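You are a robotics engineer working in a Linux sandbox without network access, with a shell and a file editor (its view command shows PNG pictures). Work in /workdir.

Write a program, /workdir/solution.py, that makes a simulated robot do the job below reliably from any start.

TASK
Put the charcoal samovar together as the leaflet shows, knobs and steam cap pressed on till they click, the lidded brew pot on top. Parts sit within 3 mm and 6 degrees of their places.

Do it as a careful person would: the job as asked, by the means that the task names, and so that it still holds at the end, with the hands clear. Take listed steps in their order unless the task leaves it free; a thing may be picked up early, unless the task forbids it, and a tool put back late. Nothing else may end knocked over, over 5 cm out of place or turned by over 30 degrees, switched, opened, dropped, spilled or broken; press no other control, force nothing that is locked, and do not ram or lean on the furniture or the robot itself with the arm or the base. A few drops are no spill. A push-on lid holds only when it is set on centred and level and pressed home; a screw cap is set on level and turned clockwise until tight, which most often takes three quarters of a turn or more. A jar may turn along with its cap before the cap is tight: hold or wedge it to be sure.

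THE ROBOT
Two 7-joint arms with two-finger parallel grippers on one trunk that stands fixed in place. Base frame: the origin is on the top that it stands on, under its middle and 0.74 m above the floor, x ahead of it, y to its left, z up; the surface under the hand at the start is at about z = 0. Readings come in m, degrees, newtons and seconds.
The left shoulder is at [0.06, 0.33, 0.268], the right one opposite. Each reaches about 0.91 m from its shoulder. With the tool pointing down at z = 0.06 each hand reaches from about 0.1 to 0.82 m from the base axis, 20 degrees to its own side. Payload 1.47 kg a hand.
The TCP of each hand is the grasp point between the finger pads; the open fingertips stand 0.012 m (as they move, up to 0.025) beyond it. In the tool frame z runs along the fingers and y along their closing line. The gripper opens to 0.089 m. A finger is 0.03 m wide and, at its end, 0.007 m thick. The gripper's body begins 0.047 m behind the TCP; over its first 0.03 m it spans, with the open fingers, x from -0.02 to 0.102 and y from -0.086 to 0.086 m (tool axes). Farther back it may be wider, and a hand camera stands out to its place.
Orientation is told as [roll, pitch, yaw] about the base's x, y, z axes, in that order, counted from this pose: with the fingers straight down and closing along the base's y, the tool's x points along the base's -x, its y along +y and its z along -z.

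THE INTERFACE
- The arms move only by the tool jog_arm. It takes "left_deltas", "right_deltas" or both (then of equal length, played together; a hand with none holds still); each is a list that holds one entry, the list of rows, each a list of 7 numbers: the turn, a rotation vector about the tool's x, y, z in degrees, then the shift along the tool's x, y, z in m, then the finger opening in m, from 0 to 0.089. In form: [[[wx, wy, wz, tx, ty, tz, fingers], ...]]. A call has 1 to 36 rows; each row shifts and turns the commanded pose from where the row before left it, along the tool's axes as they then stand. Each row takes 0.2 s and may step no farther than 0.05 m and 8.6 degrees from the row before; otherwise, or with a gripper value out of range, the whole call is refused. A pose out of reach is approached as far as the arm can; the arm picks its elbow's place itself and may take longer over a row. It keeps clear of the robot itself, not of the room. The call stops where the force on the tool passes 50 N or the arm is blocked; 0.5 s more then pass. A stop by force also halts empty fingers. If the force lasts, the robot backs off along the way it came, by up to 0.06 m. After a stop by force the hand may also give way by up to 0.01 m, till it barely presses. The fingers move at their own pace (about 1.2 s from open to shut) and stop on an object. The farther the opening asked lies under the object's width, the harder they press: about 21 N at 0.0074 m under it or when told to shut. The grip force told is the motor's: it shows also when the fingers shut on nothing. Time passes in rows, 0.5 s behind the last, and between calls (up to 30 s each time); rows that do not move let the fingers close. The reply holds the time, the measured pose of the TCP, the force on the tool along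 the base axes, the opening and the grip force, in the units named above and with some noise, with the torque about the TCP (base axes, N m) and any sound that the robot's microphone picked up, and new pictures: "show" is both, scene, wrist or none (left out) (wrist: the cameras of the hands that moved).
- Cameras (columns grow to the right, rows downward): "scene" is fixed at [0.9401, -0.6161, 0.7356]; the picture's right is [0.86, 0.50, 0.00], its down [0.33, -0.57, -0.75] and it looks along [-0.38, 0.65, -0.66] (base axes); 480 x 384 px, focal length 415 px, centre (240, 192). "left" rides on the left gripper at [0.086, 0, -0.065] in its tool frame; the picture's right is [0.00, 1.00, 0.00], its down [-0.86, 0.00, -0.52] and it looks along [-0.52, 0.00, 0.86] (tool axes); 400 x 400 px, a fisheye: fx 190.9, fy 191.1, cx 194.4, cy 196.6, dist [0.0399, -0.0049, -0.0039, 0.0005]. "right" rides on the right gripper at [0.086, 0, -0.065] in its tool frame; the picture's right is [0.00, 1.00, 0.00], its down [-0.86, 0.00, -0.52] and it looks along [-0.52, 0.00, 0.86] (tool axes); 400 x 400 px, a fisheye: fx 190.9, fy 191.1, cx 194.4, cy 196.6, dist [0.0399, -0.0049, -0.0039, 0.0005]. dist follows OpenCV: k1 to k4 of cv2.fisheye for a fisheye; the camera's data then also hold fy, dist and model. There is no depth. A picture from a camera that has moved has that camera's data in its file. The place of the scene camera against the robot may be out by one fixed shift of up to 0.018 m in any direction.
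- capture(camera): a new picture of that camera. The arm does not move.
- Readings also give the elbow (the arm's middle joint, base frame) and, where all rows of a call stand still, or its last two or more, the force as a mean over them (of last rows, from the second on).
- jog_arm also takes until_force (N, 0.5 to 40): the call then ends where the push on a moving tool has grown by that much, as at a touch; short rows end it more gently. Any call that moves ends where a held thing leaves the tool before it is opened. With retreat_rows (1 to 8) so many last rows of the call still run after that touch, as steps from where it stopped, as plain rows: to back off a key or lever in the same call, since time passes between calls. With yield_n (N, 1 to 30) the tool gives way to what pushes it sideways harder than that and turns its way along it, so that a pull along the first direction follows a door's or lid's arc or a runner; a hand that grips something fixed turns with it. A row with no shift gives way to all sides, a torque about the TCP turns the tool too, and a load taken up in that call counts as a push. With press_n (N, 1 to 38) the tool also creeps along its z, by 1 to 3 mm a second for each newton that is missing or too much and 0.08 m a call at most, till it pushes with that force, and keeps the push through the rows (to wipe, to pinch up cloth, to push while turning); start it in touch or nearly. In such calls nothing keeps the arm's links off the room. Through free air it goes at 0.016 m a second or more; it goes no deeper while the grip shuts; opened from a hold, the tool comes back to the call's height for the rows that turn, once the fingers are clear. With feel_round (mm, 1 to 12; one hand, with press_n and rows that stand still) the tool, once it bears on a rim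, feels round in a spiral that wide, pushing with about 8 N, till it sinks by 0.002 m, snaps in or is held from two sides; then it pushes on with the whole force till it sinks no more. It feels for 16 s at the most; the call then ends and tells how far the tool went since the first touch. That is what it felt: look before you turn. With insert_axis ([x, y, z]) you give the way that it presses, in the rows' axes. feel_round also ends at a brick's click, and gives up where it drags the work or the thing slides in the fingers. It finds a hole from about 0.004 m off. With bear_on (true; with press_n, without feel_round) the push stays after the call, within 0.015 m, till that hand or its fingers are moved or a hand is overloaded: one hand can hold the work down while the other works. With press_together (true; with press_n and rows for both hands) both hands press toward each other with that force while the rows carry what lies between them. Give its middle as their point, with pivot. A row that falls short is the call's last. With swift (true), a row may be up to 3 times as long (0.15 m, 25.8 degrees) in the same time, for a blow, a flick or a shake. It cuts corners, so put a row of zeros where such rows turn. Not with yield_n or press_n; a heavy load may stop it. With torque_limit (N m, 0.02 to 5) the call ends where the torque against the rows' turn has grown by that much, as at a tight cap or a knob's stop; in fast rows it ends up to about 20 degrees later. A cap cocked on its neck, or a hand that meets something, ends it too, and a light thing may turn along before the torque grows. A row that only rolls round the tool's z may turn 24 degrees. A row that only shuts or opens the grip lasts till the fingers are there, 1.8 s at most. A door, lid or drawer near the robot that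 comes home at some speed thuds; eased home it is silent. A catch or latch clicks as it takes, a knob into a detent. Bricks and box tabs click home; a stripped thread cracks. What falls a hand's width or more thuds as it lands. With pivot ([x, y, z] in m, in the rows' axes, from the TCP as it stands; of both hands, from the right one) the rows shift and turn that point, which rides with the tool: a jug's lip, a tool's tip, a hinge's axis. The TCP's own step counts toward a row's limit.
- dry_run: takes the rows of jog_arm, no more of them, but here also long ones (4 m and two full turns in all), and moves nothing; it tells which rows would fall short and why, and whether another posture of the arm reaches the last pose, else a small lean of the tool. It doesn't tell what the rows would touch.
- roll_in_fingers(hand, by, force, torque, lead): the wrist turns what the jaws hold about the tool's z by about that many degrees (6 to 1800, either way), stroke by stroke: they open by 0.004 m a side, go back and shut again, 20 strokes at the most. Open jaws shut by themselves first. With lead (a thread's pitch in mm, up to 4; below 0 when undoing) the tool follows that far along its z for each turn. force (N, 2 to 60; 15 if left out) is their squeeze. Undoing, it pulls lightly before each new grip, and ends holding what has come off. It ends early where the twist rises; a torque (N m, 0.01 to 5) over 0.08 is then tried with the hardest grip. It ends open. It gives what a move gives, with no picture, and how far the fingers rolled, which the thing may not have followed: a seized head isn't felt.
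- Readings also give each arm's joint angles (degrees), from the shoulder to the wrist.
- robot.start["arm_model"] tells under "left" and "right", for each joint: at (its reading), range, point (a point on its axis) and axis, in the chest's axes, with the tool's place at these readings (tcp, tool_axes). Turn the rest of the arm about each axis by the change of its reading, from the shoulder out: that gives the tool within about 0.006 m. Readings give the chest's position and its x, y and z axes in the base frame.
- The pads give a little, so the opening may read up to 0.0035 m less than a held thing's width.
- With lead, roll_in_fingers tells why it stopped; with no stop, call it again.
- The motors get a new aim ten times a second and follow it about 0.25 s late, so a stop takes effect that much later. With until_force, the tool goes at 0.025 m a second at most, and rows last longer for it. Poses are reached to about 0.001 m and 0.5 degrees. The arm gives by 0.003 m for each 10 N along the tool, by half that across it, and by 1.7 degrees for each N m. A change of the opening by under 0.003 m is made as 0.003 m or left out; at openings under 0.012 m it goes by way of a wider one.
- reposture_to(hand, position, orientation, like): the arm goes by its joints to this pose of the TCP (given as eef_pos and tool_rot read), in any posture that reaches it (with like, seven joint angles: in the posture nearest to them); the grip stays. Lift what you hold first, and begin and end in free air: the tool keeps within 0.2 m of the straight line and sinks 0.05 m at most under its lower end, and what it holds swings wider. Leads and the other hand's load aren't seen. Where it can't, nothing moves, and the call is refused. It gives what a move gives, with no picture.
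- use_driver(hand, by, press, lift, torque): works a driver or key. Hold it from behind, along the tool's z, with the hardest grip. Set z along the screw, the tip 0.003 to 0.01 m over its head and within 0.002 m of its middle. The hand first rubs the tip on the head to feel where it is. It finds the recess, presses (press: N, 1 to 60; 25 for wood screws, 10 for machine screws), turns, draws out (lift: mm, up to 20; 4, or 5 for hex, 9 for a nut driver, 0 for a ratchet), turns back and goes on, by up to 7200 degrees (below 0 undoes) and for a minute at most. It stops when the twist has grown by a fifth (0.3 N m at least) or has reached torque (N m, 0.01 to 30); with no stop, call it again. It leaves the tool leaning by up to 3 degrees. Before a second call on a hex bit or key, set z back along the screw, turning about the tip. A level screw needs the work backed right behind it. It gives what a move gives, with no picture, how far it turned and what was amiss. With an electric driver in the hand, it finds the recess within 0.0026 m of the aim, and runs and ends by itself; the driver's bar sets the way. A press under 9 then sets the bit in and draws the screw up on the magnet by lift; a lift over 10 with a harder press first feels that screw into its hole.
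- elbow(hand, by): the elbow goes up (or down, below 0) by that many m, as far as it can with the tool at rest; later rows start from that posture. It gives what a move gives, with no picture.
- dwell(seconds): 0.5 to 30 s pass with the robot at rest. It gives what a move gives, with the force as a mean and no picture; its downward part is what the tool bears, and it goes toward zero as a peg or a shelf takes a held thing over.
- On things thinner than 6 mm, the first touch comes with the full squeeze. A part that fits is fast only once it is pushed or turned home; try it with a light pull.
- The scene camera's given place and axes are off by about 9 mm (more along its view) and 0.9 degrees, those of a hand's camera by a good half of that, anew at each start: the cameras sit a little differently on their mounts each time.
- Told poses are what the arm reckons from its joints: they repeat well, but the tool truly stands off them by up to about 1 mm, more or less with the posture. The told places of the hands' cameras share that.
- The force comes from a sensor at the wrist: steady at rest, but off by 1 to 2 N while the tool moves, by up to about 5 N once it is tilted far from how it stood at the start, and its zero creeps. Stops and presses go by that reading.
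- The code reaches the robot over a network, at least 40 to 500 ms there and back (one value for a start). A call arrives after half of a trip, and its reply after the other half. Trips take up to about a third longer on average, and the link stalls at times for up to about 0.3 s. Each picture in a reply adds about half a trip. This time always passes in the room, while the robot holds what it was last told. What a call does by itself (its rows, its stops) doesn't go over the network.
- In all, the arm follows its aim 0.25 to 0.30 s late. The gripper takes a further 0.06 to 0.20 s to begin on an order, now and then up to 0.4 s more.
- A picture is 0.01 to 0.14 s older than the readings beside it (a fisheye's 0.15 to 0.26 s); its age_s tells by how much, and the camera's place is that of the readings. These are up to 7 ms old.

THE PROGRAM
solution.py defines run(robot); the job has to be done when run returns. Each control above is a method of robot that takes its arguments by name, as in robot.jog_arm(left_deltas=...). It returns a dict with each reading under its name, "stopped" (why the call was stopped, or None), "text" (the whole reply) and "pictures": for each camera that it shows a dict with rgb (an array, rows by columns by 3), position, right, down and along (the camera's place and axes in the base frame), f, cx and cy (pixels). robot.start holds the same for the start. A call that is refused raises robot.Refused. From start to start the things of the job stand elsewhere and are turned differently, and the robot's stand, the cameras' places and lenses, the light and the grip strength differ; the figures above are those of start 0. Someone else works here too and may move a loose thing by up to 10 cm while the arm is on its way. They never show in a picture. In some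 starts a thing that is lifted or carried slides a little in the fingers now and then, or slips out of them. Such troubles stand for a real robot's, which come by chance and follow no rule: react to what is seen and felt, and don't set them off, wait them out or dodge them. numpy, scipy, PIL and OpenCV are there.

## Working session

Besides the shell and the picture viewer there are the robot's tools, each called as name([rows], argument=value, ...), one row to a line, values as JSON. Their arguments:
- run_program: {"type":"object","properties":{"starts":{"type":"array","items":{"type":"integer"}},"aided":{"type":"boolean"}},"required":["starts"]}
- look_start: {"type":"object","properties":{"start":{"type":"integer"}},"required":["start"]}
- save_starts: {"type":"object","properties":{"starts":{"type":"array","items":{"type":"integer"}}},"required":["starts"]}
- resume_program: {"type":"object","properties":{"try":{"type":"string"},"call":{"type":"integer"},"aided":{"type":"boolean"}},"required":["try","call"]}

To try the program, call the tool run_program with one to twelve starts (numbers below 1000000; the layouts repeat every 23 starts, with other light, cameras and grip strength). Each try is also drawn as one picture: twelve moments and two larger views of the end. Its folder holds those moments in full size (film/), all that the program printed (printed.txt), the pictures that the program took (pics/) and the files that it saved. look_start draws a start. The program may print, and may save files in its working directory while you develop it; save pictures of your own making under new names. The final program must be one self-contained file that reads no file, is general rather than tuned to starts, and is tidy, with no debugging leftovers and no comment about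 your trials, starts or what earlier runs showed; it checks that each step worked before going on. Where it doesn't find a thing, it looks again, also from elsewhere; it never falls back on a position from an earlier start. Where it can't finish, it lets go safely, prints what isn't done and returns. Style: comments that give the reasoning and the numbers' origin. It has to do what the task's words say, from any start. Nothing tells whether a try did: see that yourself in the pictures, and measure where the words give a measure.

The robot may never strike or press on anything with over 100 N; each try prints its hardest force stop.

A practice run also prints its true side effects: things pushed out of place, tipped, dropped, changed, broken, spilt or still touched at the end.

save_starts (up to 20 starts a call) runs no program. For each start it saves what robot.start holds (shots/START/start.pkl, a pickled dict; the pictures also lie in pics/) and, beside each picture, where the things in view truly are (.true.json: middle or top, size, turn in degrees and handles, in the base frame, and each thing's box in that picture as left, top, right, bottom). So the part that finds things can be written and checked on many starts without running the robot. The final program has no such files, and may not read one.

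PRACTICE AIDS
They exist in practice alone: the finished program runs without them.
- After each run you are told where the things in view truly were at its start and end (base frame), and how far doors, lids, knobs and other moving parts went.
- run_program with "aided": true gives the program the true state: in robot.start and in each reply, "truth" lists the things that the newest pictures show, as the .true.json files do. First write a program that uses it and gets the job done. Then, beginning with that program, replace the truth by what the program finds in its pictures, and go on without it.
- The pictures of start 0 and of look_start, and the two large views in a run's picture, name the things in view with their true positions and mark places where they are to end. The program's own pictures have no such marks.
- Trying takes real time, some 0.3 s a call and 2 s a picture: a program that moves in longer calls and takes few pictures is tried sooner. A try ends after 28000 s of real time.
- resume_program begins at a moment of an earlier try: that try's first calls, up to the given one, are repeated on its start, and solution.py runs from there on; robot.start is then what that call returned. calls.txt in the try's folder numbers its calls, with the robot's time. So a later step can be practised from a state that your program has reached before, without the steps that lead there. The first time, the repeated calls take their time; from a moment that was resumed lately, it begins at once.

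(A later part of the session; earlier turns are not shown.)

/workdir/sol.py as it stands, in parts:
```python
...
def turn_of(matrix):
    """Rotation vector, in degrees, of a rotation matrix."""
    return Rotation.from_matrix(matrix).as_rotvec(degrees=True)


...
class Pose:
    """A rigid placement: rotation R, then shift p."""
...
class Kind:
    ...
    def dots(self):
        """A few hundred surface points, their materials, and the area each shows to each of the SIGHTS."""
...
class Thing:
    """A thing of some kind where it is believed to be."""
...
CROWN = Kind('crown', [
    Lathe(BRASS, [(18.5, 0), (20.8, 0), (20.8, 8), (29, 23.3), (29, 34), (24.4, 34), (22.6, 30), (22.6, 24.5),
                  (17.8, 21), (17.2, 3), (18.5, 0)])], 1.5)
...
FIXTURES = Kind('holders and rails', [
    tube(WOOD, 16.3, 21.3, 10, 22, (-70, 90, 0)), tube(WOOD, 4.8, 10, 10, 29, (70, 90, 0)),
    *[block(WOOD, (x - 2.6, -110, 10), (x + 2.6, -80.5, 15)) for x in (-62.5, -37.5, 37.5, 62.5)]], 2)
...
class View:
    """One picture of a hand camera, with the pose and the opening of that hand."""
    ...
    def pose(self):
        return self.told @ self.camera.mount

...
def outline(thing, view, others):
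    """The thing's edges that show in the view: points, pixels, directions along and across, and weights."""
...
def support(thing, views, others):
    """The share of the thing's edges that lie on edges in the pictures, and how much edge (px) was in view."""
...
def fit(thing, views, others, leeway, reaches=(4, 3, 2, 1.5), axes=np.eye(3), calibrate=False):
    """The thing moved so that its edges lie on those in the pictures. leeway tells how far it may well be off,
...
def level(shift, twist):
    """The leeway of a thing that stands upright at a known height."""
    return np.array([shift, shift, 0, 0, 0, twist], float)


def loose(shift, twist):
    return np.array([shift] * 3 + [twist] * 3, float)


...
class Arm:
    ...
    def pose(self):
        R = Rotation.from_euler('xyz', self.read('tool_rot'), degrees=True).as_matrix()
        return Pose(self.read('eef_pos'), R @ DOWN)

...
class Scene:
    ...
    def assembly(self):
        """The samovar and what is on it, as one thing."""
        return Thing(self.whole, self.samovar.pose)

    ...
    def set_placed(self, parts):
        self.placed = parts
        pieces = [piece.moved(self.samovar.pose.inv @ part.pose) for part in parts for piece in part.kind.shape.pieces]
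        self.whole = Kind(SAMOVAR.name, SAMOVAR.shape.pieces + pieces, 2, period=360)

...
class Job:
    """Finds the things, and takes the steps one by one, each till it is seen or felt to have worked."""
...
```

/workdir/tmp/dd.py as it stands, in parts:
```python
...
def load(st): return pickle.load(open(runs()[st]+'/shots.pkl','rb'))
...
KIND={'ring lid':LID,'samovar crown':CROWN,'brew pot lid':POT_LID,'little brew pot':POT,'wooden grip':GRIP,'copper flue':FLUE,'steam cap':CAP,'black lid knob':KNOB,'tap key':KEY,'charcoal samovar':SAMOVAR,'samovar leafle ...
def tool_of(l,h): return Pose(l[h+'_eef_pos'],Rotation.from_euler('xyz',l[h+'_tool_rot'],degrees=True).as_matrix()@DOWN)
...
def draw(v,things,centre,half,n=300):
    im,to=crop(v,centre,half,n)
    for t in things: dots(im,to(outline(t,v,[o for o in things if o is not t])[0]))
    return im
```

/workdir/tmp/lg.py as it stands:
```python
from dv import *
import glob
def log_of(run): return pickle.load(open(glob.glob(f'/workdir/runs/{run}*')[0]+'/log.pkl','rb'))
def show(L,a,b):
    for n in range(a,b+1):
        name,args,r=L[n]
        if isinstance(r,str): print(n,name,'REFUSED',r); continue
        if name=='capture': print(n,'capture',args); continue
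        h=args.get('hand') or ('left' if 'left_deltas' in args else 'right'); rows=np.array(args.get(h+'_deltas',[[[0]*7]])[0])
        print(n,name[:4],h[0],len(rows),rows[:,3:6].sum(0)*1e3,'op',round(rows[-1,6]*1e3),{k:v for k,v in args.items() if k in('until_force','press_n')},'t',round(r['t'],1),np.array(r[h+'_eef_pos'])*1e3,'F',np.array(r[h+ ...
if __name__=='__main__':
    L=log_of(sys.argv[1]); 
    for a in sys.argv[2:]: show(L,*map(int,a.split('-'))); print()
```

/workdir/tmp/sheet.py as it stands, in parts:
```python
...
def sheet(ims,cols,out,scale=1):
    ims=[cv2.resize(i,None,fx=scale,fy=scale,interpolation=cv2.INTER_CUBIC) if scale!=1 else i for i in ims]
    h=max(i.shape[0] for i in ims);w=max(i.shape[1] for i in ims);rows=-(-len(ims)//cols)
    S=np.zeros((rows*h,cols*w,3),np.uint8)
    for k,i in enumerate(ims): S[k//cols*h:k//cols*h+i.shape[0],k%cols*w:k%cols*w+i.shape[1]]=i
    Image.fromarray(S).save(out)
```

run_program(starts=[44], aided=true)

```text
start 44: the program ran to its end; ended at 1317 s after 712 calls; force stops 0; side effects: none; picture: runs/016_start44/film.png
truly, at the start (base frame, m): charcoal samovar middle [0.518, -0.051, 0.075], turned 100.0 degrees; copper flue middle [0.35, -0.362, 0.016], turned -89.0 degrees; ring lid middle [0.478, 0.157, 0.026], turned 38.0 degrees; tap key middle [0.519, -0.284, 0.037], turned 82.0 degrees; wooden grip middle [0.466, -0.213, 0.019], turned -4.0 degrees; wooden grip middle [0.643, -0.393, 0.019], turned -72.0 degrees; samovar crown middle [0.415, 0.362, 0.023], turned 37.0 degrees; little brew pot middle [0.665, 0.162, 0.036], turned 92.0 degrees; brew pot lid middle [0.68, 0.312, 0.023], turned 112.0 degrees; black lid knob middle [0.651, -0.316, 0.021], turned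 149.0 degrees; black lid knob middle [0.631, -0.256, 0.021], turned 142.0 degrees; steam cap middle [0.684, -0.142, 0.008], turned -153.0 degrees; samovar leaflet middle [0.197, -0.039, 0.133], turned 96.0 degrees; polishing board middle [0.572, -0.312, 0.015], turned 91.0 degrees; drying board middle [0.551, 0.228, 0.005], turned 84.0 degrees
truly, at the end (base frame, m): charcoal samovar middle [0.456, 0.012, 0.075], turned 100.0 degrees; ring lid middle [0.428, 0.006, 0.159], turned 101.0 degrees; tap key middle [0.515, 0.023, 0.099], turned 101.0 degrees; wooden grip middle [0.411, 0.093, 0.126], turned -79.0 degrees; wooden grip middle [0.444, -0.08, 0.126], turned -80.0 degrees; samovar crown middle [0.429, 0.006, 0.192], turned -132.0 degrees; little brew pot middle [0.429, 0.007, 0.225], turned 101.0 degrees; brew pot lid middle [0.428, 0.008, 0.257], turned 55.0 degrees; black lid knob middle [0.436, -0.033, 0.167], turned -72.0 degrees; black lid knob middle [0.42, 0.046, 0.167], turned -120.0 degrees; steam cap middle [0.389, -0.001, 0.165], turned -120.0 degrees; gilt-rimmed glass middle [0.338, 0.535, 0.051], turned 90.0 degrees; glass holder middle [0.422, 0.508, 0.038], turned 90.0 degrees; gilt-rimmed glass middle [0.338, 0.655, 0.051], turned 90.0 degrees; glass board middle [0.38, 0.57, 0.005], turned 90.0 degrees; glass holder middle [0.422, 0.628, 0.038], turned 90.0 degrees
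 1162s]   track True [[0.54, 2042.7], [0.59, 313.42]] d[-0.3  0.4  0. ] yaw0.3
[ 626  1162s]   sits True [-0.3 -0.9 -0.6] deg 0.7 d[-0.9  1.9 -0.6] tilt 0.7/0
[ 626  1162s] DONE crown attempt 0 cpu 82
[ 626  1162s] -- step 9 brew pot attempt 0
[ 636  1184s] examine brew pot [664.1 163.2  36. ] merit 0.78 d[-0.9  1.2  0. ] yaw0.1
[ 636  1184s] plan brew pot seat left cost 0.0 lean 0 0 w 58.0 open 78 70 gcost 0.00
[ 645  1202s]   taken w 56.2 grip 27.1 hover d[-0.2  0.9  0. ] yaw0.5
[ 649  1208s]   load share 0.70 moved [-1.1 -0.  -0.3] [-0.   0.2 -0.6] d[-1.5  1.4  0.2] tilt 0.3/0 yaw0.5
[ 649  1208s]   track True [[0.57, 1218.65], [0.58, 114.05]] d[-0.9  0.1  0. ] yaw0.5
[ 651  1211s]   load share 0.68 moved [ 0.2 -0.1  0.1] [-0.1 -0.   0. ] d[-1.4  1.6 -0. ] tilt 0.1/0 yaw1.0
[ 651  1211s]   track True [[0.56, 1007.27], [0.52, 168.55]] d[-0.7 -0.1  0. ] yaw0.5
[ 655  1218s]     touch 3 short by [0.1 0.1 5.3] F [ 0.  -0.2  0.6]
[ 662  1227s]   track True [[0.58, 1623.73], [0.56, 408.2]] d[-0.5  0.   0. ] yaw1.2
[ 662  1227s]   sits True [0.7 0.2 0.2] deg 0.9 d[-1.2  1.8  0.2] tilt 0.5/0 yaw1.0
[ 662  1227s] DONE brew pot attempt 0 cpu 86
[ 662  1227s] -- step 10 pot lid attempt 0
[ 673  1250s] examine pot lid [679.4 312.4  23. ] merit 0.78 d[-0.6  0.4  0. ]
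[ 673  1250s] plan pot lid seat left cost 0.0 lean 0 0 w 13.6 open 34 26 gcost 0.00
[ 681  1262s]   taken w 13.7 grip 28.1 hover d[-0.9  0.5  0. ]
[ 685  1271s]   load share 0.48 moved [ 0.1 -0.3 -0.8] [-0.   0.5 -0. ] d[-0.3  0.3  0.7] tilt 0.5/0
[ 685  1271s]   track True [[0.51, 752.15], [0.53, 163.26]] d[-0.3  0.5  0. ] yaw0.5
[ 688  1274s]   load share 0.56 moved [-0.2 -0.2  0.2] [-0.   0.4 -0. ] d[-0.3  0.   0.9] tilt 0.3/0
[ 688  1274s]   track True [[0.4, 724.87], [0.47, 143.51]] d[-0.7  0.6  0. ] yaw0.4
[ 692  1280s]     touch 3 short by [-0.4 -0.4  5.8] F [-0.6 -0.3  0.7]
[ 699  1291s]   track False [[0.26, 2180.14], [0.31, 301.71]] d[-0.7  0.6  0. ] yaw0.4
[ 705  1301s] REFOUND [427.5   6.9   0. ] [[0.55, 2722.32], [0.59, 351.54]] d[-2.5 -0.8  0. ] yaw1.9
Trying again: the pot lid does not sit right.
[ 705  1301s] -- step 10 pot lid attempt 1
[ 711  1314s] examine pot lid [427.3   8.6 257.9] merit 0.54 d[-0.7  0.6  0.9]
[ 711  1314s]   sits True [0.6 0.1 0.9] deg 0.0 d[-0.7  0.6  0.9]
[ 711  1314s] DONE pot lid attempt 1 cpu 98
[ 712  1317s] END {'reposture_to': array([147. , 372.9, 452.8]), 'capture': array([147. ,  82.1,   0. ]), 'jog_arm': array([418. , 816.3, 864.5])} pictures 147 cpu 98
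```

```bash
cd /workdir; cut -c1-220 runs/016_start44/printed.txt
```

```text
[  23    29s] calibrated left [ 2.4 -0.  -1.2] [-0.2  0.6 -0. ] [[0.68, 5168.14], [0.61, 871.66]] d[-1.4  0.2  0. ] yaw0.6
[  46    64s] calibrated right [ 0.1  3.2 -1.3] [0.1 0.1 0.4] [[0.63, 5915.83], [0.6, 1088.54]] d[-0.  -0.2  0. ] yaw0.5
[  46    64s]    samovar [428.1   6.6  75. ] tilt 0 yaw 101
[  46    64s]    leaflet [193.7 -39.7 132.5] tilt 0 yaw 97
[  46    64s]    holders and rails [ 573.4 -312.7   19.5] tilt 0 yaw 91
[  46    64s]    board [ 573.4 -312.7    5. ] tilt 0 yaw 91
[  46    64s]    board [550.1 227.6   5. ] tilt 0 yaw 84
[  46    64s]    ring lid [477.3 157.3  25.5] tilt 1 yaw -131
[  46    64s]    flue [ 350.9 -361.9   15.5] tilt 90 yaw 91
[  46    64s]    brew pot [663.5 164.2  36.5] tilt 1 yaw 92
[  46    64s]    crown [414.2 362.1  23.8] tilt 18 yaw -7
[  46    64s]    pot lid [678.8 312.4  23.8] tilt 0 yaw 5
[  46    64s]    tap key [ 519.6 -283.9   36. ] tilt 1 yaw 80
[  46    64s]    wooden grip [ 643.3 -394.5   16.5] tilt 89 yaw 109
[  46    64s]    wooden grip [ 467.  -212.7   18.1] tilt 90 yaw -4
[  46    64s]    lid knob [ 631.7 -256.2   20.6] tilt 175 yaw 7
[  46    64s]    lid knob [ 651.5 -316.2   20.1] tilt 175 yaw -7
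[  46    64s]    steam cap [ 684.2 -142.3    7.6] tilt 94 yaw 12
[  46    64s] -- step 0 wooden grip attempt 0
[  57   109s] examine wooden grip [ 466.8 -212.7   19. ] merit 0.57 d[0.8 0.3 0. ] yaw0.3 tilt 0.1
[  57   109s] plan wooden grip seat right cost 0.7 lean 0 15 w 18.000000000000004 open 38 30 gcost 0.10
[  65   127s]   taken w 17.9 grip 28.1 hover d[0.6 0.3 0. ] yaw0.1 tilt 0.1
[  69   137s]   load share 0.73 moved [-1.4  0.2  0.3] [0.  0.1 0. ] d[ 1.5  0.3 -0.8] yaw-0.4 tilt 0.0
[  69   137s]   track True [[0.73, 986.94], [0.62, 176.19]] d[ 0.5  0.1 -0. ] yaw0.4
[  71   140s]   load share 0.75 moved [-0.6 -0.1  0.8] [-0.  -0.2 -0. ] d[ 1.1  0.3 -1.3] yaw0.1 tilt -0.1
[  71   140s]   track True [[0.65, 937.58], [0.58, 181.15]] d[ 0.7  0.3 -0. ] yaw0.5
[  75   146s]     touch 3 short by [0.3 0.  4.4] F [ 0.4 -0.1  0.6]
[  87   166s]   track True [[0.67, 1635.85], [0.63, 233.51]] d[-1.2  0.5 -0. ] yaw0.5
[  87   166s]   sits True [-0.1  0.4  0.5] deg 0.5 d[-0.4  0.6  0.1] yaw-0.1 tilt -0.4
[  87   166s] DONE wooden grip attempt 0 cpu 31
[  87   166s] -- step 1 wooden grip attempt 0
[ 100   188s] examine wooden grip [ 642.8 -391.1   19.1] merit 0.63 d[0.8 0.9 0.1] yaw0.4 tilt -0.3
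[ 100   188s] plan wooden grip seat right cost 0.9 lean 0 0 w 18.000000000000004 open 38 30 gcost 0.21
[ 108   204s]   taken w 17.5 grip 27.9 hover d[0.8 0.1 0.1] yaw0.9 tilt -0.3
[ 111   208s]   load share 0.52 moved [ 0.   0.3 -0.2] [0.  2.1 0. ] d[ 0.  -0.5 -0.1] yaw0.5 tilt 1.8
[ 111   208s]   track True [[0.69, 1305.37], [0.8, 210.43]] d[ 0.1 -1.1  0. ] yaw0.4
Trying again: the wooden grip cannot be put down the way it is held.
[ 114   218s]   load share 0.81 moved [-1.3 -0.3  1. ] [-0.  -1.1 -0. ] d[-0.3  0.9 -0.8] yaw-0.6 tilt -0.9
[ 116   223s]     touch 3 short by [0.3 0.1 7.2] F [-0.2  0.   0.5]
[ 118   226s]   put aside [ 581.1 -368.5   18.2] tilt 90
[ 118   226s] -- step 1 wooden grip attempt 1
[ 131   244s] examine wooden grip [ 582.1 -370.2   19.2] merit 0.71 d[ 0.1 -0.2  0.2] yaw-0.5 tilt 0.8
[ 131   244s] plan wooden grip seat right cost 0.3 lean 1 15 w 18.000000000000004 open 38 30 gcost 0.00
[ 139   260s]   taken w 17.5 grip 27.5 hover d[-0.2  0.5  0.2] yaw-0.9 tilt 0.8
[ 143   267s]   load share 0.47 moved [0.3 0.3 0.6] [0.  1.6 0. ] d[ 0.3  0.  -0.1] yaw-0.0 tilt -1.5
[ 143   267s]   track True [[0.71, 1217.56], [0.7, 219.58]] d[ 0.1 -0.9  0. ] yaw0.4
[ 146   271s]   load share 0.79 moved [-0.7  0.3  0.2] [ 0.  -0.3  0. ] d[-0.9 -0.3 -0.8] yaw-0.4 tilt 0.0
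[ 146   271s]   track True [[0.69, 1171.88], [0.74, 227.23]] d[-0.2 -0.9  0. ] yaw0.5
[ 150   277s]     touch 3 short by [-0.2  0.4  4.9] F [-0.5  0.1  0.4]
[ 161   296s]   track True [[0.61, 1484.21], [0.59, 231.53]] d[ 0.5 -0.5  0. ] yaw0.6
[ 161   296s]   sits True [0.5 0.5 0.9] deg 1.1 d[0.3 0.1 0.5] yaw1.1 tilt 1.0
[ 161   296s] DONE wooden grip attempt 1 cpu 34
[ 161   296s] -- step 2 tap key attempt 0
[ 169   311s] examine tap key [ 519.6 -284.3   36.6] merit 0.62 d[ 0.6 -0.3 -0.4] yaw-1.3
[ 169   311s] plan tap key seat right cost 0.5 lean 0 0 w 31.8 open 52 44 gcost 0.50
[ 176   323s]   taken w 32.0 grip 27.8 hover d[ 0.2  0.4 -0.4] yaw-1.0
[ 180   328s]   load share 0.47 moved [-0.4  0.4  0.7] [ 0.2 -1.2 -0. ] d[-1.1 -0.7 -0.3] tilt 1.1/1 yaw-0.5
[ 180   328s]   track True [[0.65, 812.59], [0.52, 181.58]] d[ 0.6 -0.3  0. ] yaw0.6
[ 183   334s]   load share 0.55 moved [-0.   0.4  0.3] [0.1 1.7 0. ] d[-0.7 -0.8 -1.1] tilt 1.9/1 yaw0.0
[ 183   334s]   track True [[0.61, 328.76], [0.47, 72.33]] d[-0.3 -1.2  0. ] yaw0.5
[ 187   341s]     touch 3 short by [0.2 0.1 3.7] F [-0.2 -0.1  0.5]
[ 198   357s]   track True [[0.66, 1068.47], [0.62, 201.07]] d[-0.  -0.7  0. ] yaw0.4
[ 198   357s]   sits True [ 0.2 -0.5 -0. ] deg 2.4 d[ 0.1 -0.6  0.1] tilt 2.4/0 yaw-0.7
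[ 198   357s] DONE tap key attempt 0 cpu 37
[ 198   357s] -- step 3 flue attempt 0
[ 206   372s] examine flue [ 350.5 -362.    16. ] merit 0.72 d[0.5 0.  0. ] tilt 90.1/90
[ 206   372s] plan flue ASIDE tilt 0 right cost 2.4 lean 30 60 w 32.0 open 52 44 gcost 0.35
[ 214   389s]   taken w 32.0 grip 28.1 hover d[-0.3 -0.4  0. ] tilt 90.1/90
[ 218   398s]   load share 0.75 moved [-0.   0.7 -0.6] [ 0.4  0.1 -0. ] d[ 0.5  0.3 -0.4] tilt 0.3/180
[ 220   403s]     touch 3 short by [ 0.6 -0.7  7.8] F [-0.5 -0.1  0.4]
[ 222   406s]   put aside [ 574.6 -377.4   69.8] tilt 0
[ 222   406s] -- step 3 flue attempt 1
[ 231   420s] examine flue [ 575.3 -378.1   70. ] merit 0.61 d[ 1.3 -1.1  0. ] tilt 0.0/180
[ 231   420s] plan flue seat right cost 0.2 lean 0 0 w 32.0 open 52 44 gcost 0.20
[ 239   436s]   taken w 32.0 grip 27.9 hover d[ 1.2 -0.8 -0. ] tilt 0.0/180
[ 243   442s]   load share 0.56 moved [ 0.7  0.2 -0. ] [-0.2 -0.3 -0. ] d[ 0.5  0.1 -0.3] tilt 0.6/179
[ 243   442s]   track True [[0.71, 1273.09], [0.71, 82.7]] d[ 0.4 -0.4  0. ] yaw0.7
[ 245   448s]   load share 0.36 moved [1.  0.  0.4] [-0.   2.4  0. ] d[ 0.5  0.9 -0.9] tilt 2.7/179
[ 245   448s]   track True [[0.69, 1183.75], [0.63, 114.09]] d[ 0.5 -0.5  0. ] yaw0.6
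[ 247   452s]     touch 3 short by [0.4 0.3 4.1] F [-0.1 -0.1  0.3]
[ 257   470s]   track True [[0.66, 1819.07], [0.6, 175.94]] d[ 0.1 -0.1  0. ] yaw0.4
[ 257   470s]   sits True [0.8 0.1 0.4] deg 0.6 d[-0.1  0.5  0.8] tilt 0.6/180
[ 257   470s] DONE flue attempt 1 cpu 41
[ 257   470s] -- step 4 ring lid attempt 0
[ 270   503s] examine ring lid [477.3 157.6  26. ] merit 0.72 d[-0.7  0.6  0. ] yaw0.3
[ 270   503s] plan ring lid seat right cost 0.1 lean 0 0 w 43.2 open 63 55 gcost 0.00
[ 280   529s]   taken w 41.7 grip 28.1 hover d[ 0.3 -0.4  0. ] yaw-0.4
[ 284   536s]   load share 0.72 moved [-1.1  0.7  0.2] [-0.1  0.3 -0.1] d[ 1.4 -0.7 -0.3] tilt 0.2/0 yaw0.1
[ 284   536s]   track True [[0.63, 686.7], [0.59, 74.47]] d[ 0.5 -0.3  0. ] yaw0.4
[ 287   539s]   load share 0.69 moved [ 0.2  0.  -0.1] [ 0.1 -0.  -0.1] d[ 0.7 -0.8  0.6] tilt 0.4/0 yaw0.2
[ 287   539s]   track True [[0.62, 652.37], [0.56, 73.61]] d[ 0.6 -0.4  0. ] yaw0.3
[ 289   547s]     touch 3 short by [ 0.2 -0.3  5.3] F [ 0.3  0.2 -0.5]
[ 303   569s]   track True [[0.63, 2350.01], [0.67, 308.64]] d[ 0.1 -0.5  0. ] yaw0.5
[ 303   569s]   sits True [ 0.8  0.5 -0. ] deg 1.5 d[-0.5  0.1 -0. ] tilt 0.3/0 yaw2.0
[ 303   569s] DONE ring lid attempt 0 cpu 49
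[ 303   569s] -- step 5 steam cap attempt 0
[ 315   599s] examine steam cap [ 684.2 -142.5    9.3] merit 0.54 d[ 0.2 -0.5  1.3] tilt 101.7/96
[ 315   599s] plan steam cap ASIDE tilt 85 right cost 0.3 lean 12 5 w 16.8 open 37 29 gcost 0.10
[ 324   621s]   taken w 16.8 grip 27.9 hover d[ 0.  -1.   1.3] tilt 101.7/96
[ 328   627s]   load share 0.83 moved [-1.5  0.   1.1] [0.  1.6 0. ] d[-0.5  1.   0.4] tilt 83.4/79
[ 330   632s]     touch 3 short by [0.6 0.4 8.2] F [0.1 0.1 0.3]
[ 332   635s]   put aside [ 563.7 -234.2   19.2] tilt 85
[ 332   635s] -- step 5 steam cap attempt 1
[ 345   661s] examine steam cap [ 564.  -233.9   18.5] merit 0.59 d[0.  3.1 0.5] tilt 90.6/96
[ 345   661s] plan steam cap ASIDE tilt 85 right cost 0.2 lean 1 5 w 16.8 open 37 29 gcost 0.00
[ 353   678s]   taken w 16.8 grip 27.0 hover d[0.3 2.9 0.5] tilt 90.6/96
[ 357   689s]   load share 0.89 moved [-0.8  0.   1.2] [0.  1.5 0. ] d[ 0.1 -1.7 -1. ] tilt 83.8/102
[ 359   694s]     touch 3 short by [0.3 0.  6.7] F [-0.2  0.5  0.5]
[ 361   697s]   put aside [ 582.3 -399.2   17.6] tilt 85
[ 361   697s] -- step 5 steam cap attempt 2
[ 374   715s] examine steam cap [ 583.4 -399.5   18.8] merit 0.63 d[ 0.4 -0.5  0.8] tilt 95.7/96
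[ 374   715s] plan steam cap ASIDE tilt 85 right cost 0.2 lean 6 5 w 16.8 open 37 29 gcost 0.00
[ 384   732s]   taken w 16.8 grip 27.8 hover d[ 0.7 -0.1  0.8] tilt 95.7/96
[ 388   741s]   load share 0.95 moved [-0.9  0.1  0.9] [-0.   0.9 -0. ] d[ 0.1  1.2 -1.3] tilt 84.0/86
[ 390   746s]     touch 3 short by [ 0.3 -0.8  7. ] F [0.1 0.2 0.2]
[ 392   749s]   put aside [ 549.1 -265.8   17.9] tilt 85
[ 392   749s] -- step 5 steam cap attempt 3
[ 405   768s] examine steam cap [ 550.  -268.2   19.2] merit 0.61 d[ 1.  -0.2  1.2] tilt 99.8/96
[ 405   768s] plan steam cap ASIDE tilt 85 right cost 0.3 lean 10 5 w 16.8 open 37 29 gcost 0.10
[ 416   787s]   taken w 16.8 grip 28.4 hover d[ 1.4 -0.   1.2] tilt 99.8/96
[ 420   792s]   load share 0.59 moved [-1.   0.1  0.1] [-0.  -2.2  0. ] d[-0.3 -0.7  0.1] tilt 82.8/82
[ 422   797s]     touch 3 short by [0.1 0.  8.7] F [-0.3  0.   0.5]
[ 424   800s]   put aside [ 582.2 -399.1   19.6] tilt 85
[ 424   800s] -- step 5 steam cap attempt 4
[ 437   819s] examine steam cap [ 579.5 -399.3   18.6] merit 0.63 d[ 0.5 -0.3  0.6] tilt 92.0/96
[ 437   819s] plan steam cap ASIDE tilt 17 right cost 3.1 lean 52 23 w 16.8 open 37 29 gcost 0.50
[ 447   842s]   taken w 16.8 grip 27.6 hover d[ 0.7 -0.7  0.6] tilt 92.0/96
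[ 451   852s]   load share 0.81 moved [-1.1 -0.  -0.1] [-0.   1.2 -0. ] d[-0.2 -0.3  0.6] tilt 18.2/22
[ 453   857s]     touch 3 short by [ 0.6 -0.1  9.5] F [-0.1  0.1  0.9]
[ 455   860s]   put aside [ 549.5 -265.    22.4] tilt 17
[ 455   860s] -- step 5 steam cap attempt 5
[ 468   884s] examine steam cap [ 550.6 -259.2   18.9] merit 0.67 d[ 0.6 -0.2 -0.1]
[ 468   884s] plan steam cap seat right cost 0.4 lean 0 0 w 16.8 open 37 29 gcost 0.10
[ 478   901s]   taken w 16.8 grip 27.8 hover d[ 0.3  0.1 -0.1]
[ 482   908s]   load share 0.69 moved [-0.5  0.1  0.5] [-0.  -0.4  0. ] d[-0.4  0.1 -0.2] tilt 0.4/0
[ 482   908s]   track True [[0.64, 1289.78], [0.68, 86.41]] d[ 0.2 -1.2  0. ] yaw0.5
[ 484   911s]   load share 0.61 moved [0.2 0.1 0.1] [-0.   0.3  0. ] d[ 0.1 -0.3 -0.9] tilt 0.2/1
[ 484   911s]   track True [[0.62, 1240.61], [0.68, 109.06]] d[ 0.3 -1.6  0. ] yaw0.3
[ 488   917s]     touch 3 short by [-0.8 -0.1  5.4] F [0.  0.3 0.9]
[ 495   931s]     touch 3 short by [-0.2  0.1  5.7] F [0.  0.1 1.3]
[ 497   933s] HEARD snap
[ 498   934s]      press [385.7  -2.6 199.9] [0.  0.1 1.3] stopped in row 9 (right hand): the force on the tool changed by as much as was asked; the commanded pose now lies on the row's line, as far along as the tool got
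[ 498   934s]      press [385.4  -2.9 199.7] [0.6 0.9 5.9] 
[ 498   934s]      press [385.8  -2.3 198.5] [-0.5  0.  11.6] 
[ 498   934s]      press [385.9  -2.4 199.8] [0.  0.2 0.4] 
[ 499   936s] DONE steam cap attempt 5 cpu 69
[ 499   936s] -- step 6 lid knob attempt 0
[ 512   961s] examine lid knob [ 632.1 -255.9   20.5] merit 0.76 d[ 1.1  0.1 -0.5]
[ 512   961s] plan lid knob seat right cost 0.2 lean 0 0 w 19.6 open 40 32 gcost 0.00
[ 521   978s]   taken w 19.1 grip 28.0 hover d[ 0.8 -0.8 -0.5]
[ 525   984s]   load share 0.60 moved [-0.9  0.2 -0.1] [-0. -1. -0.] d[ 0.2 -0.1  0.4] tilt 1.0/0
[ 525   984s]   track True [[0.65, 821.83], [0.6, 106.83]] d[ 0.7 -0.6  0. ] yaw0.7
[ 528   989s]   load share 0.51 moved [-0.1  0.2 -0. ] [-0.  -0.1 -0. ] d[-0.   0.1 -0.2] tilt 0.3/1
[ 528   989s]   track True [[0.57, 804.91], [0.55, 70.34]] d[ 0.6 -0.7  0. ] yaw0.6
[ 532   995s]     touch 3 short by [0.5 0.3 5.5] F [0.1 0.  1.3]
[ 539  1008s]     touch 3 short by [0.  0.7 4.9] F [-0.1  0.3  1. ]
[ 542  1011s] HEARD snap
[ 543  1012s]      press [420.5  49.2 202.9] [-0.1  0.3  1. ] stopped in row 11 (right hand): the force on the tool changed by as much as was asked; the commanded pose now lies on the row's line, as far along as the tool
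[ 543  1012s]      press [420.6  49.4 202.7] [0.1 0.4 5.7] 
[ 543  1012s]      press [420.2  49.1 202.4] [ 0.5  1.3 10.5] 
[ 543  1012s]      press [420.3  48.7 201.3] [ 0.1  1.4 13.8] 
[ 543  1012s]      press [420.5  49.  202.6] [0.1 0.5 0.3] 
[ 544  1014s] DONE lid knob attempt 0 cpu 73
[ 544  1014s] -- step 7 lid knob attempt 0
[ 557  1039s] examine lid knob [ 651.3 -315.6   20.5] merit 0.70 d[ 0.3  0.4 -0.5]
[ 557  1039s] plan lid knob seat right cost 0.1 lean 0 0 w 19.6 open 40 32 gcost 0.00
[ 567  1060s]   taken w 19.1 grip 27.8 hover d[ 0.4  0.6 -0.5]
[ 571  1070s]   load share 0.85 moved [ 0.3 -0.  -0.2] [0.  0.8 0. ] d[ 0.3  0.4 -0.4] tilt 0.9/0
[ 571  1070s]   track True [[0.65, 878.82], [0.66, 109.19]] d[ 0.  -0.3  0. ] yaw0.3
[ 573  1073s]   load share 0.62 moved [ 0.1 -0.1 -0.1] [ 0.   0.8 -0. ] d[-0.2  0.3  0.2] tilt 0.8/1
[ 573  1073s]   track True [[0.63, 849.13], [0.62, 59.9]] d[-0.2 -0.6  0. ] yaw0.4
[ 577  1079s]     touch 3 short by [-0.4 -0.2  5.5] F [-0.1  0.4  0.8]
[ 584  1096s]     touch 3 short by [0.4 0.2 5.1] F [0.1 0.  1.3]
[ 588  1100s] HEARD snap
[ 589  1102s]      press [435.7 -34.6 203.1] [0.1 0.  1.3] stopped in row 11 (right hand): the force on the tool changed by as much as was asked; the commanded pose now lies on the row's line, as far along as the tool go
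[ 589  1102s]      press [435.7 -34.7 202.9] [-0.1 -0.3  6.7] 
[ 589  1102s]      press [435.5 -35.  202.6] [ 0.2  0.  12.6] 
[ 589  1102s]      press [435.3 -34.8 202.3] [-0.2 -1.8 19.1] 
[ 589  1102s]      press [435.2 -35.2 201.3] [-0.1 -1.5 22.2] 
[ 589  1102s]      press [435.5 -34.9 202.6] [0.1 0.1 0.5] 
[ 590  1103s] DONE lid knob attempt 0 cpu 78
[ 590  1103s] -- step 8 crown attempt 0
[ 599  1119s] examine crown [414.7 362.3  22.8] merit 0.62 d[-0.3  0.3 -0.2] tilt 17.1/17
[ 599  1119s] plan crown seat left cost 0.3 lean 10 10 w 58.0 open 78 70 gcost 0.00
[ 608  1135s]   taken w 57.3 grip 27.0 hover d[-0.3  0.8 -0.2] tilt 17.1/17
[ 612  1144s]   load share 0.60 moved [ 3.   0.4 -0.9] [-0.3  0.2 -0. ] d[-1.9  0.1  0.3] tilt 0.4/1
[ 612  1144s]   track True [[0.71, 1161.62], [0.63, 150.36]] d[-1.3 -0.5  0. ] yaw0.6
[ 615  1147s]   load share 0.56 moved [ 0.7 -0.  -0.4] [-0.   0.2  0. ] d[-3.2  0.1  0.7] tilt 0.1/1
[ 615  1147s]   track True [[0.69, 1121.04], [0.69, 166.91]] d[-1.5 -0.9  0. ] yaw0.5
[ 619  1154s]     touch 3 short by [ 0.5 -0.2  6.3] F [-0.1 -0.4  0.2]
[ 626  1162s]   track True [[0.54, 2042.7], [0.59, 313.42]] d[-0.3  0.4  0. ] yaw0.3
[ 626  1162s]   sits True [-0.3 -0.9 -0.6] deg 0.7 d[-0.9  1.9 -0.6] tilt 0.7/0
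[ 626  1162s] DONE crown attempt 0 cpu 82
[ 626  1162s] -- step 9 brew pot attempt 0
[ 636  1184s] examine brew pot [664.1 163.2  36. ] merit 0.78 d[-0.9  1.2  0. ] yaw0.1
[ 636  1184s] plan brew pot seat left cost 0.0 lean 0 0 w 58.0 open 78 70 gcost 0.00
[ 645  1202s]   taken w 56.2 grip 27.1 hover d[-0.2  0.9  0. ] yaw0.5
[ 649  1208s]   load share 0.70 moved [-1.1 -0.  -0.3] [-0.   0.2 -0.6] d[-1.5  1.4  0.2] tilt 0.3/0 yaw0.5
[ 649  1208s]   track True [[0.57, 1218.65], [0.58, 114.05]] d[-0.9  0.1  0. ] yaw0.5
[ 651  1211s]   load share 0.68 moved [ 0.2 -0.1  0.1] [-0.1 -0.   0. ] d[-1.4  1.6 -0. ] tilt 0.1/0 yaw1.0
[ 651  1211s]   track True [[0.56, 1007.27], [0.52, 168.55]] d[-0.7 -0.1  0. ] yaw0.5
[ 655  1218s]     touch 3 short by [0.1 0.1 5.3] F [ 0.  -0.2  0.6]
[ 662  1227s]   track True [[0.58, 1623.73], [0.56, 408.2]] d[-0.5  0.   0. ] yaw1.2
[ 662  1227s]   sits True [0.7 0.2 0.2] deg 0.9 d[-1.2  1.8  0.2] tilt 0.5/0 yaw1.0
[ 662  1227s] DONE brew pot attempt 0 cpu 86
[ 662  1227s] -- step 10 pot lid attempt 0
[ 673  1250s] examine pot lid [679.4 312.4  23. ] merit 0.78 d[-0.6  0.4  0. ]
[ 673  1250s] plan pot lid seat left cost 0.0 lean 0 0 w 13.6 open 34 26 gcost 0.00
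[ 681  1262s]   taken w 13.7 grip 28.1 hover d[-0.9  0.5  0. ]
[ 685  1271s]   load share 0.48 moved [ 0.1 -0.3 -0.8] [-0.   0.5 -0. ] d[-0.3  0.3  0.7] tilt 0.5/0
[ 685  1271s]   track True [[0.51, 752.15], [0.53, 163.26]] d[-0.3  0.5  0. ] yaw0.5
[ 688  1274s]   load share 0.56 moved [-0.2 -0.2  0.2] [-0.   0.4 -0. ] d[-0.3  0.   0.9] tilt 0.3/0
[ 688  1274s]   track True [[0.4, 724.87], [0.47, 143.51]] d[-0.7  0.6  0. ] yaw0.4
[ 692  1280s]     touch 3 short by [-0.4 -0.4  5.8] F [-0.6 -0.3  0.7]
[ 699  1291s]   track False [[0.26, 2180.14], [0.31, 301.71]] d[-0.7  0.6  0. ] yaw0.4
[ 705  1301s] REFOUND [427.5   6.9   0. ] [[0.55, 2722.32], [0.59, 351.54]] d[-2.5 -0.8  0. ] yaw1.9
Trying again: the pot lid does not sit right.
[ 705  1301s] -- step 10 pot lid attempt 1
[ 711  1314s] examine pot lid [427.3   8.6 257.9] merit 0.54 d[-0.7  0.6  0.9]
[ 711  1314s]   sits True [0.6 0.1 0.9] deg 0.0 d[-0.7  0.6  0.9]
[ 711  1314s] DONE pot lid attempt 1 cpu 98
[ 712  1317s] END {'reposture_to': array([147. , 372.9, 452.8]), 'capture': array([147. ,  82.1,   0. ]), 'jog_arm': array([418. , 816.3, 864.5])} pictures 147 cpu 98
```

View /workdir/runs/016_start44/film.png

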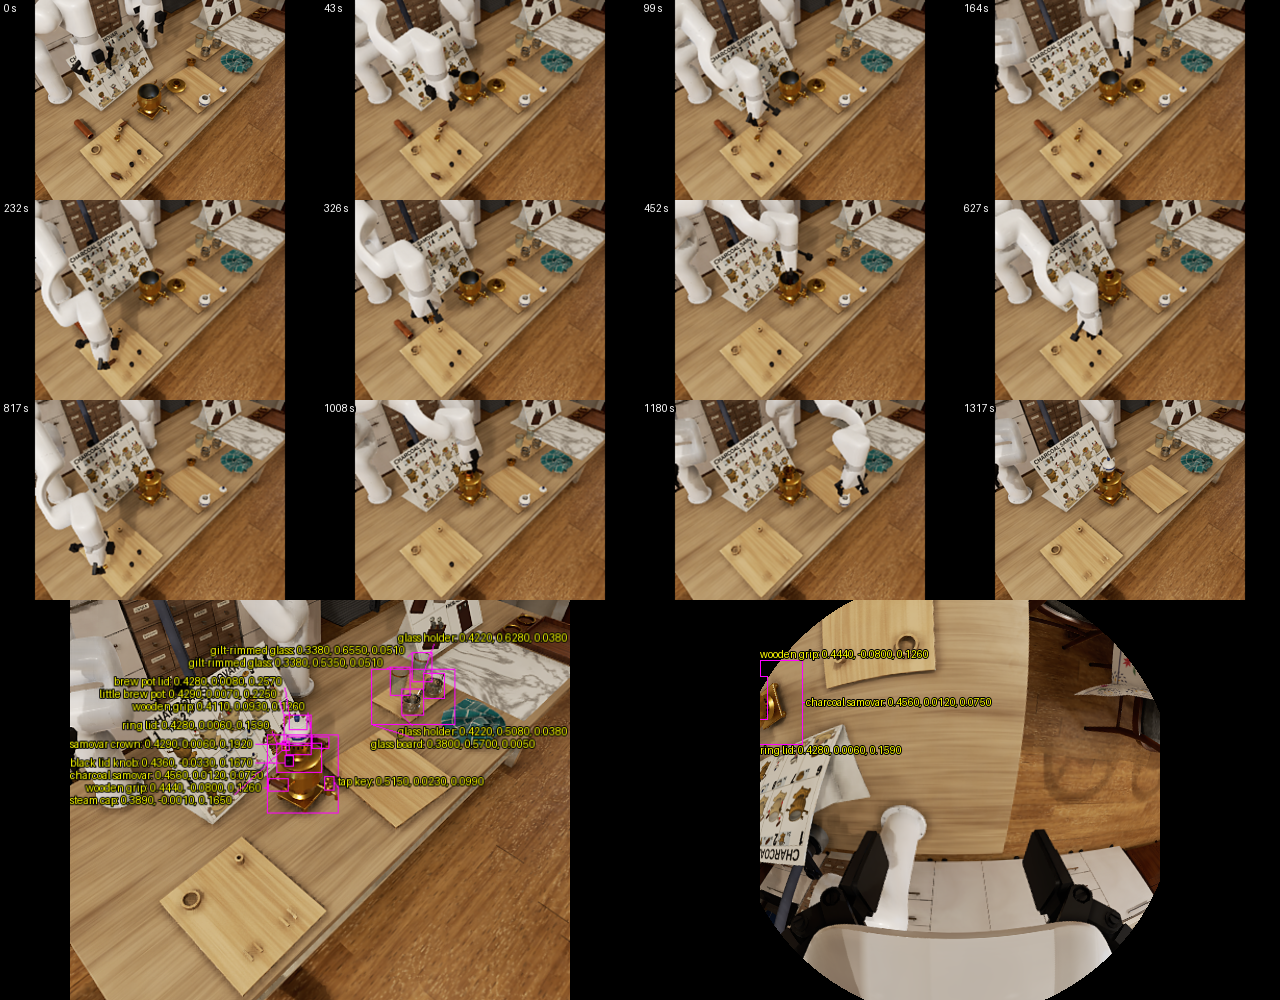

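```bash
cd /workdir && cat > tmp/rl.py <<'E'
"""a logged run: views, scene at a checkpoint"""
from dd import *
import sol
KINDS={k.name:k for k in (*KIND.values(),FIXTURES)}
class Run:
    def __init__(s,run):
        s.dir=glob.glob(f'/workdir/runs/{run}*')[0]; s.L=pickle.load(open(s.dir+'/log.pkl','rb')); s.M=pickle.load(open(s.dir+'/marks.pkl','rb'))
    def reading(s,n):
        while isinstance(s.L[n][2],str) or s.L[n][0]=='capture': n-=1
        return s.L[n][2]
    def job(s,n):
        """state at the last checkpoint before call n, readings of call n"""
        class R: start=s.L[0][2]
        j=Job(R); m=s.M[max(k for k in s.M if k<=n)] if any(k<=n for k in s.M) else s.M[min(s.M)]; sc=j.scene; un=lambda d:Thing(KINDS[d[0]],Pose(*d[1:]))
        sc.samovar,sc.leaflet,sc.fixtures,*sc.boards=map(un,m['fixed']); sc.loose=list(map(un,m['loose'])); sc.set_placed(list(map(un,m['placed'])))
        for a,(p,Rm,o) in zip(j.arms,m['arms']): a.camera.mount,a.opening=Pose(p,Rm),o
        j.link.reading=s.reading(n); s.j=j; return j
    def view(s,n):
        h=s.L[n][1]['camera']; p=dict(s.L[n][2]['pictures'][h]); p['rgb']=cv2.imdecode(p['rgb'],1); l=s.reading(n)
        return View(p,next(a for a in s.j.arms if a.name==h).camera,tool_of(l,h),l[h+'_grip_width'])
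    def views(s,n,count):
        return [s.view(k) for k in [k for k in range(n+1) if s.L[k][0]=='capture'][-count:]]
    def truth(s,n,kind):
        return [u for u in s.L[n][2].get('truth',[]) if KIND.get(u['name']) is kind]
def whole(v,things,n=600):
    im=cv2.resize(v.rgb,(n,n),interpolation=cv2.INTER_CUBIC)
    for t in things: dots(im,(outline(t,v,[o for o in things if o is not t])[1]+.5)*n/400-.5)
    return im
E
cat > tmp/u7.py <<'E'
from rl import *
r=Run('016'); j=r.job(612); ims=[]
for n in (612,615):
    v=r.view(n); u=r.truth(n,CROWN)[0]; t=Thing(CROWN,Pose(np.array(u['centre'])-CROWN.middle)); f=fit(t,[v],[],np.array([.002,.0003,.002,.5,4,0]),axes=v.tool.R)
    print(support(t,[v],[]),support(f,[v],[]),(f.middle-t.middle)@v.tool.R*1e3)
    ims+=[draw(v,[],t.middle,.045,400),draw(v,[t],t.middle,.045,400)]
j=r.job(699)
for v in r.views(699,2): ims+=[draw(v,[],j.scene.samovar.pose([0,0,.15]),.13,400),draw(v,[j.scene.assembly],j.scene.samovar.pose([0,0,.15]),.13,400)]; print(v.pose.p,v.tool.R[:,2],r.L[699][1])
sheet(ims,4,'tmp/a.png')
E
./py tmp/u7.py; ./py tmp/lg.py 016 692-705
```

```text
(np.float64(0.30536716316402174), np.float64(289.7891651454367)) (np.float64(0.6093199021463361), np.float64(289.8717374067287)) [ 1.92  0.15 -0.66]
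(np.float64(0.29044410805573656), np.float64(289.931553359678)) (np.float64(0.543644720817071), np.float64(292.51088307374846)) [ 2.77 -0.04 -1.03]
[ 0.44 -0.1   0.36] [-0.  0. -1.] {'camera': 'left'}
[0.32 0.01 0.36] [ 0.  0. -1.] {'camera': 'left'}
692 jog_ l 9 [-0.49 -0.32 15.61] op 0 {'until_force': 3} t 1280.5 [428.9   8.6 282.8] F [-0.6 -0.3  0.7] w 13.7  stopped in row 7 (left hand): the force on the tool changed by as much as was asked; the commanded pose now lies on the row's line, as far along as th
693 jog_ l 1 [0. 0. 0.] op 26 {} t 1281.5 [428.8   8.5 282.5] F [ 0.   0.  -0.2] w 25.7  None
694 jog_ l 7 [  0.   0. -45.] op 26 {} t 1283.5 [429.2   8.3 327.9] F [-0.1 -0.3 -0.1] w 25.7  None
695 jog_ l 1 [0. 0. 0.] op 89 {} t 1285.4 [429.3   8.3 327.8] F [-0.2 -0.3 -0.2] w 88.9  None
696 repo l 1 [0. 0. 0.] op 0 {} t 1287.9 [431.2 -11.2 300. ] F [-0.2  0.1  0.3] w 88.9  None
697 capture {'camera': 'left'}
698 repo l 1 [0. 0. 0.] op 0 {} t 1290.8 [407.6   8.9 300.2] F [-0.1 -0.1  0.4] w 88.9  None
699 capture {'camera': 'left'}
700 repo l 1 [0. 0. 0.] op 0 {} t 1295.5 [397.6 -45.8 297.7] F [0.1 0.1 0. ] w 88.9  None
701 capture {'camera': 'left'}
702 repo l 1 [0. 0. 0.] op 0 {} t 1297.9 [476.2 -31.9 298.1] F [ 0.  -0.4  0. ] w 88.9  None
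703 capture {'camera': 'left'}
704 repo l 1 [0. 0. 0.] op 0 {} t 1300.6 [459.6  62.4 298.1] F [-0.1 -0.4  0.2] w 88.9  None
705 capture {'camera': 'left'}
```

View /workdir/tmp/a.png

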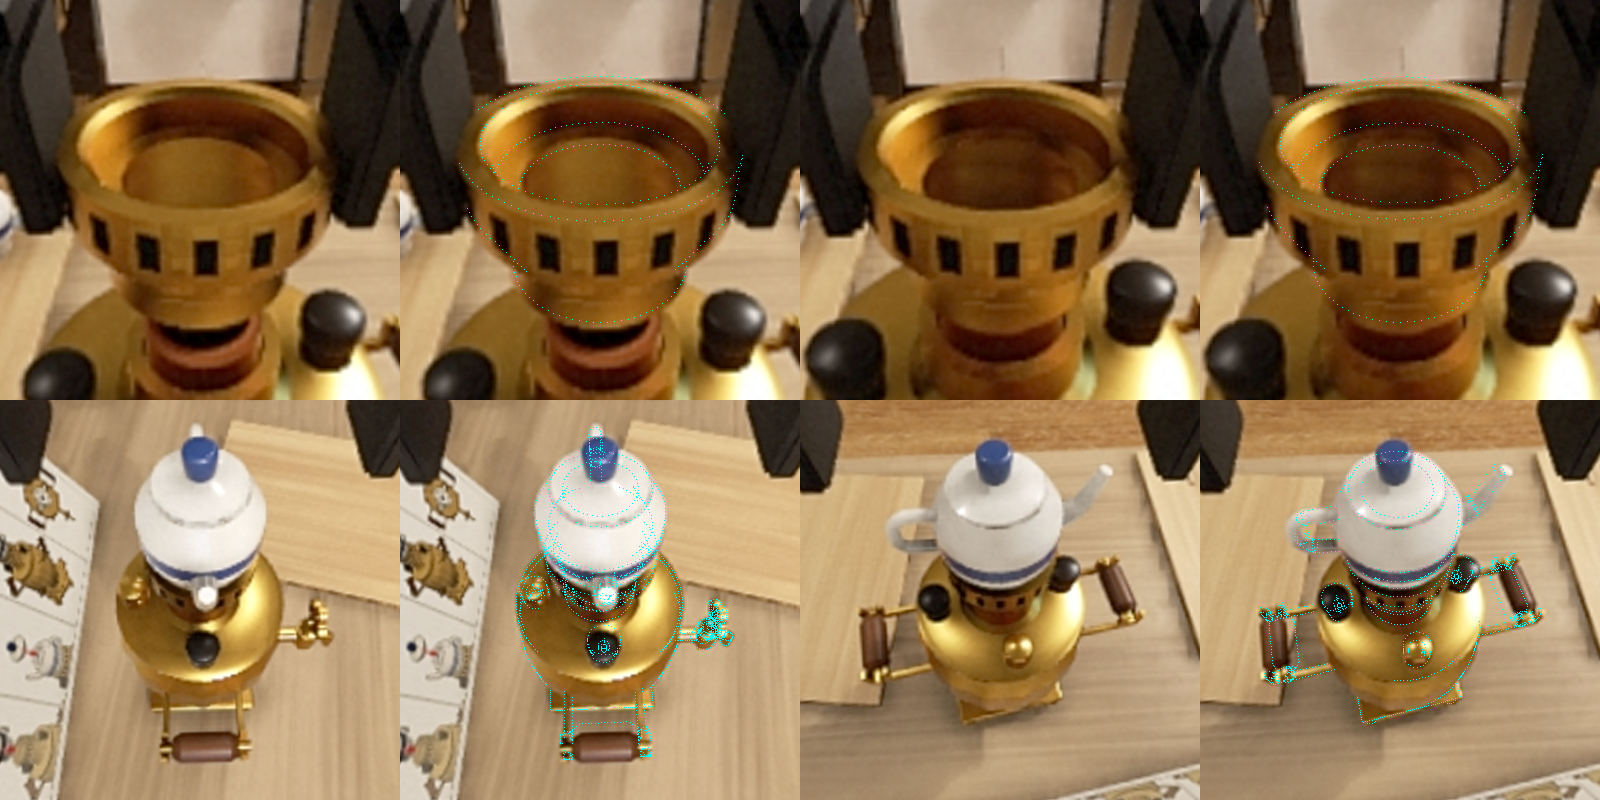

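```bash
cd /workdir && cat > tmp/u8.py <<'E'
from rl import *
r=Run('016'); j=r.job(699); sc=j.scene; L=j.arms[0]
for n in (697,699,701,703,705):
    v=r.view(n); f=fit(sc.assembly,[v],[],level(.003,2),(6,4,3,2,1.5)); f6=fit(sc.assembly,[v],[],loose(.003,2),(6,4,3,2,1.5))
    print(n,v.pose.p,r.reading(n)['left_joint angles'],support(sc.assembly,[v],[]),support(f,[v],[])[0],(f.pose.p-sc.samovar.pose.p)*1e3,support(f6,[v],[])[0],(f6.middle-sc.assembly.middle)*1e3,turn_of(f6.pose.R@sc.samovar.pose.R.T))
V=[r.view(n) for n in (697,699,701,703,705)]
print(L.camera.mount.p*1e3,turn_of(L.camera.mount.R))
f=fit(sc.assembly,V,[],level(.003,2),(6,4,3,2,1.5),calibrate=True); print(L.camera.mount.p*1e3,turn_of(L.camera.mount.R),support(f,V,[]),(f.pose.p-sc.samovar.pose.p)*1e3)
j=r.job(46); L=j.arms[0]; V=r.views(23,5)
for v in V: print(v.pose.p,support(j.scene.samovar,[v],[]))
f=fit(j.scene.samovar,V,[],level(.003,2),(4,3,2,1.5),calibrate=True); print(L.camera.mount.p*1e3,turn_of(L.camera.mount.R),support(f,V,[]),(f.pose.p-j.scene.samovar.pose.p)*1e3)
j=r.job(699);v=r.view(697); k=j.scene.placed[6]; k2=j.scene.placed[7]
sheet([draw(v,[j.scene.assembly],k2.middle,.03,500),draw(v,[k2],k2.middle,.03,500),whole(v,[j.scene.assembly],500)],3,'tmp/a.png')
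E
./py tmp/u8.py
```

```text
697 [ 0.44 -0.1   0.36] [33.6, 5.1, 9.5, 99.0, -1.0, 76.1, -36.8] (np.float64(0.3803471779575085), np.float64(940.5814350946068)) 0.4270766299367832 [ 0.19 -1.51  0.  ] 0.44371604783766405 [ 0.01 -0.45  2.71] [ 1.22  0.22 -0.39]
699 [0.32 0.01 0.36] [31.0, -1.2, 11.7, 106.3, 0.1, 74.9, -137.4] (np.float64(0.42273550186319964), np.float64(861.7976725513001)) 0.48868868343307814 [-0.28 -1.18  0.  ] 0.5184590554257807 [-1.35  0.13  3.6 ] [ 0.44 -0.5  -1.  ]
701 [ 0.35 -0.12  0.36] [46.8, 5.2, 1.3, 99.3, 0.0, 75.7, -71.9] (np.float64(0.35716510546541386), np.float64(1371.2821957704953)) 0.42524111395521047 [ 0.63 -1.66  0.  ] 0.44415628977833227 [-0.2  -2.44  2.58] [ 0.29 -0.02 -0.45]
703 [ 0.54 -0.09  0.36] [41.0, 14.6, -0.1, 87.1, 0.2, 78.3, 0.8] (np.float64(0.37103263521107915), np.float64(1407.2099562765156)) 0.4146446710674967 [ 0.12 -1.07  0.  ] 0.43210853064041355 [ 1.16 -1.35  3.06] [ 0.7   0.39 -0.9 ]
705 [0.5  0.14 0.36] [40.5, 0.2, -6.8, 105.1, 0.1, 74.5, 93.9] (np.float64(0.39105586054925684), np.float64(1436.3216041153287)) 0.41202697565239055 [-0.5   1.04 -0.  ] 0.421401835576681 [-0.41  2.23  2.27] [ 0.36  0.54 -0.48]
[ 2.36 -0.04 -1.21] [-0.21  0.57 -0.04]
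[1.6  1.37 1.74] [ 0.14  0.83 -0.33] (np.float64(0.4319540183289931), np.float64(6018.595242158731)) [ 0.02 -0.79  0.  ]
[0.57 0.08 0.26] (np.float64(0.43244876840571783), np.float64(1216.9417243576133))
[ 0.63 -0.03  0.26] (np.float64(0.5306390939870348), np.float64(978.6804070828375))
[ 0.56 -0.14  0.26] (np.float64(0.53809778813292), np.float64(894.4450412857615))
[ 0.43 -0.14  0.26] (np.float64(0.37604108208809145), np.float64(982.1245898881527))
[ 0.37 -0.03  0.26] (np.float64(0.40114605726400593), np.float64(1082.6594000528935))
[ 2.07  0.   -1.23] [-0.19  0.65 -0.1 ] (np.float64(0.6844985842496127), np.float64(5172.295014631902)) [-1.45  0.27  0.  ]
```

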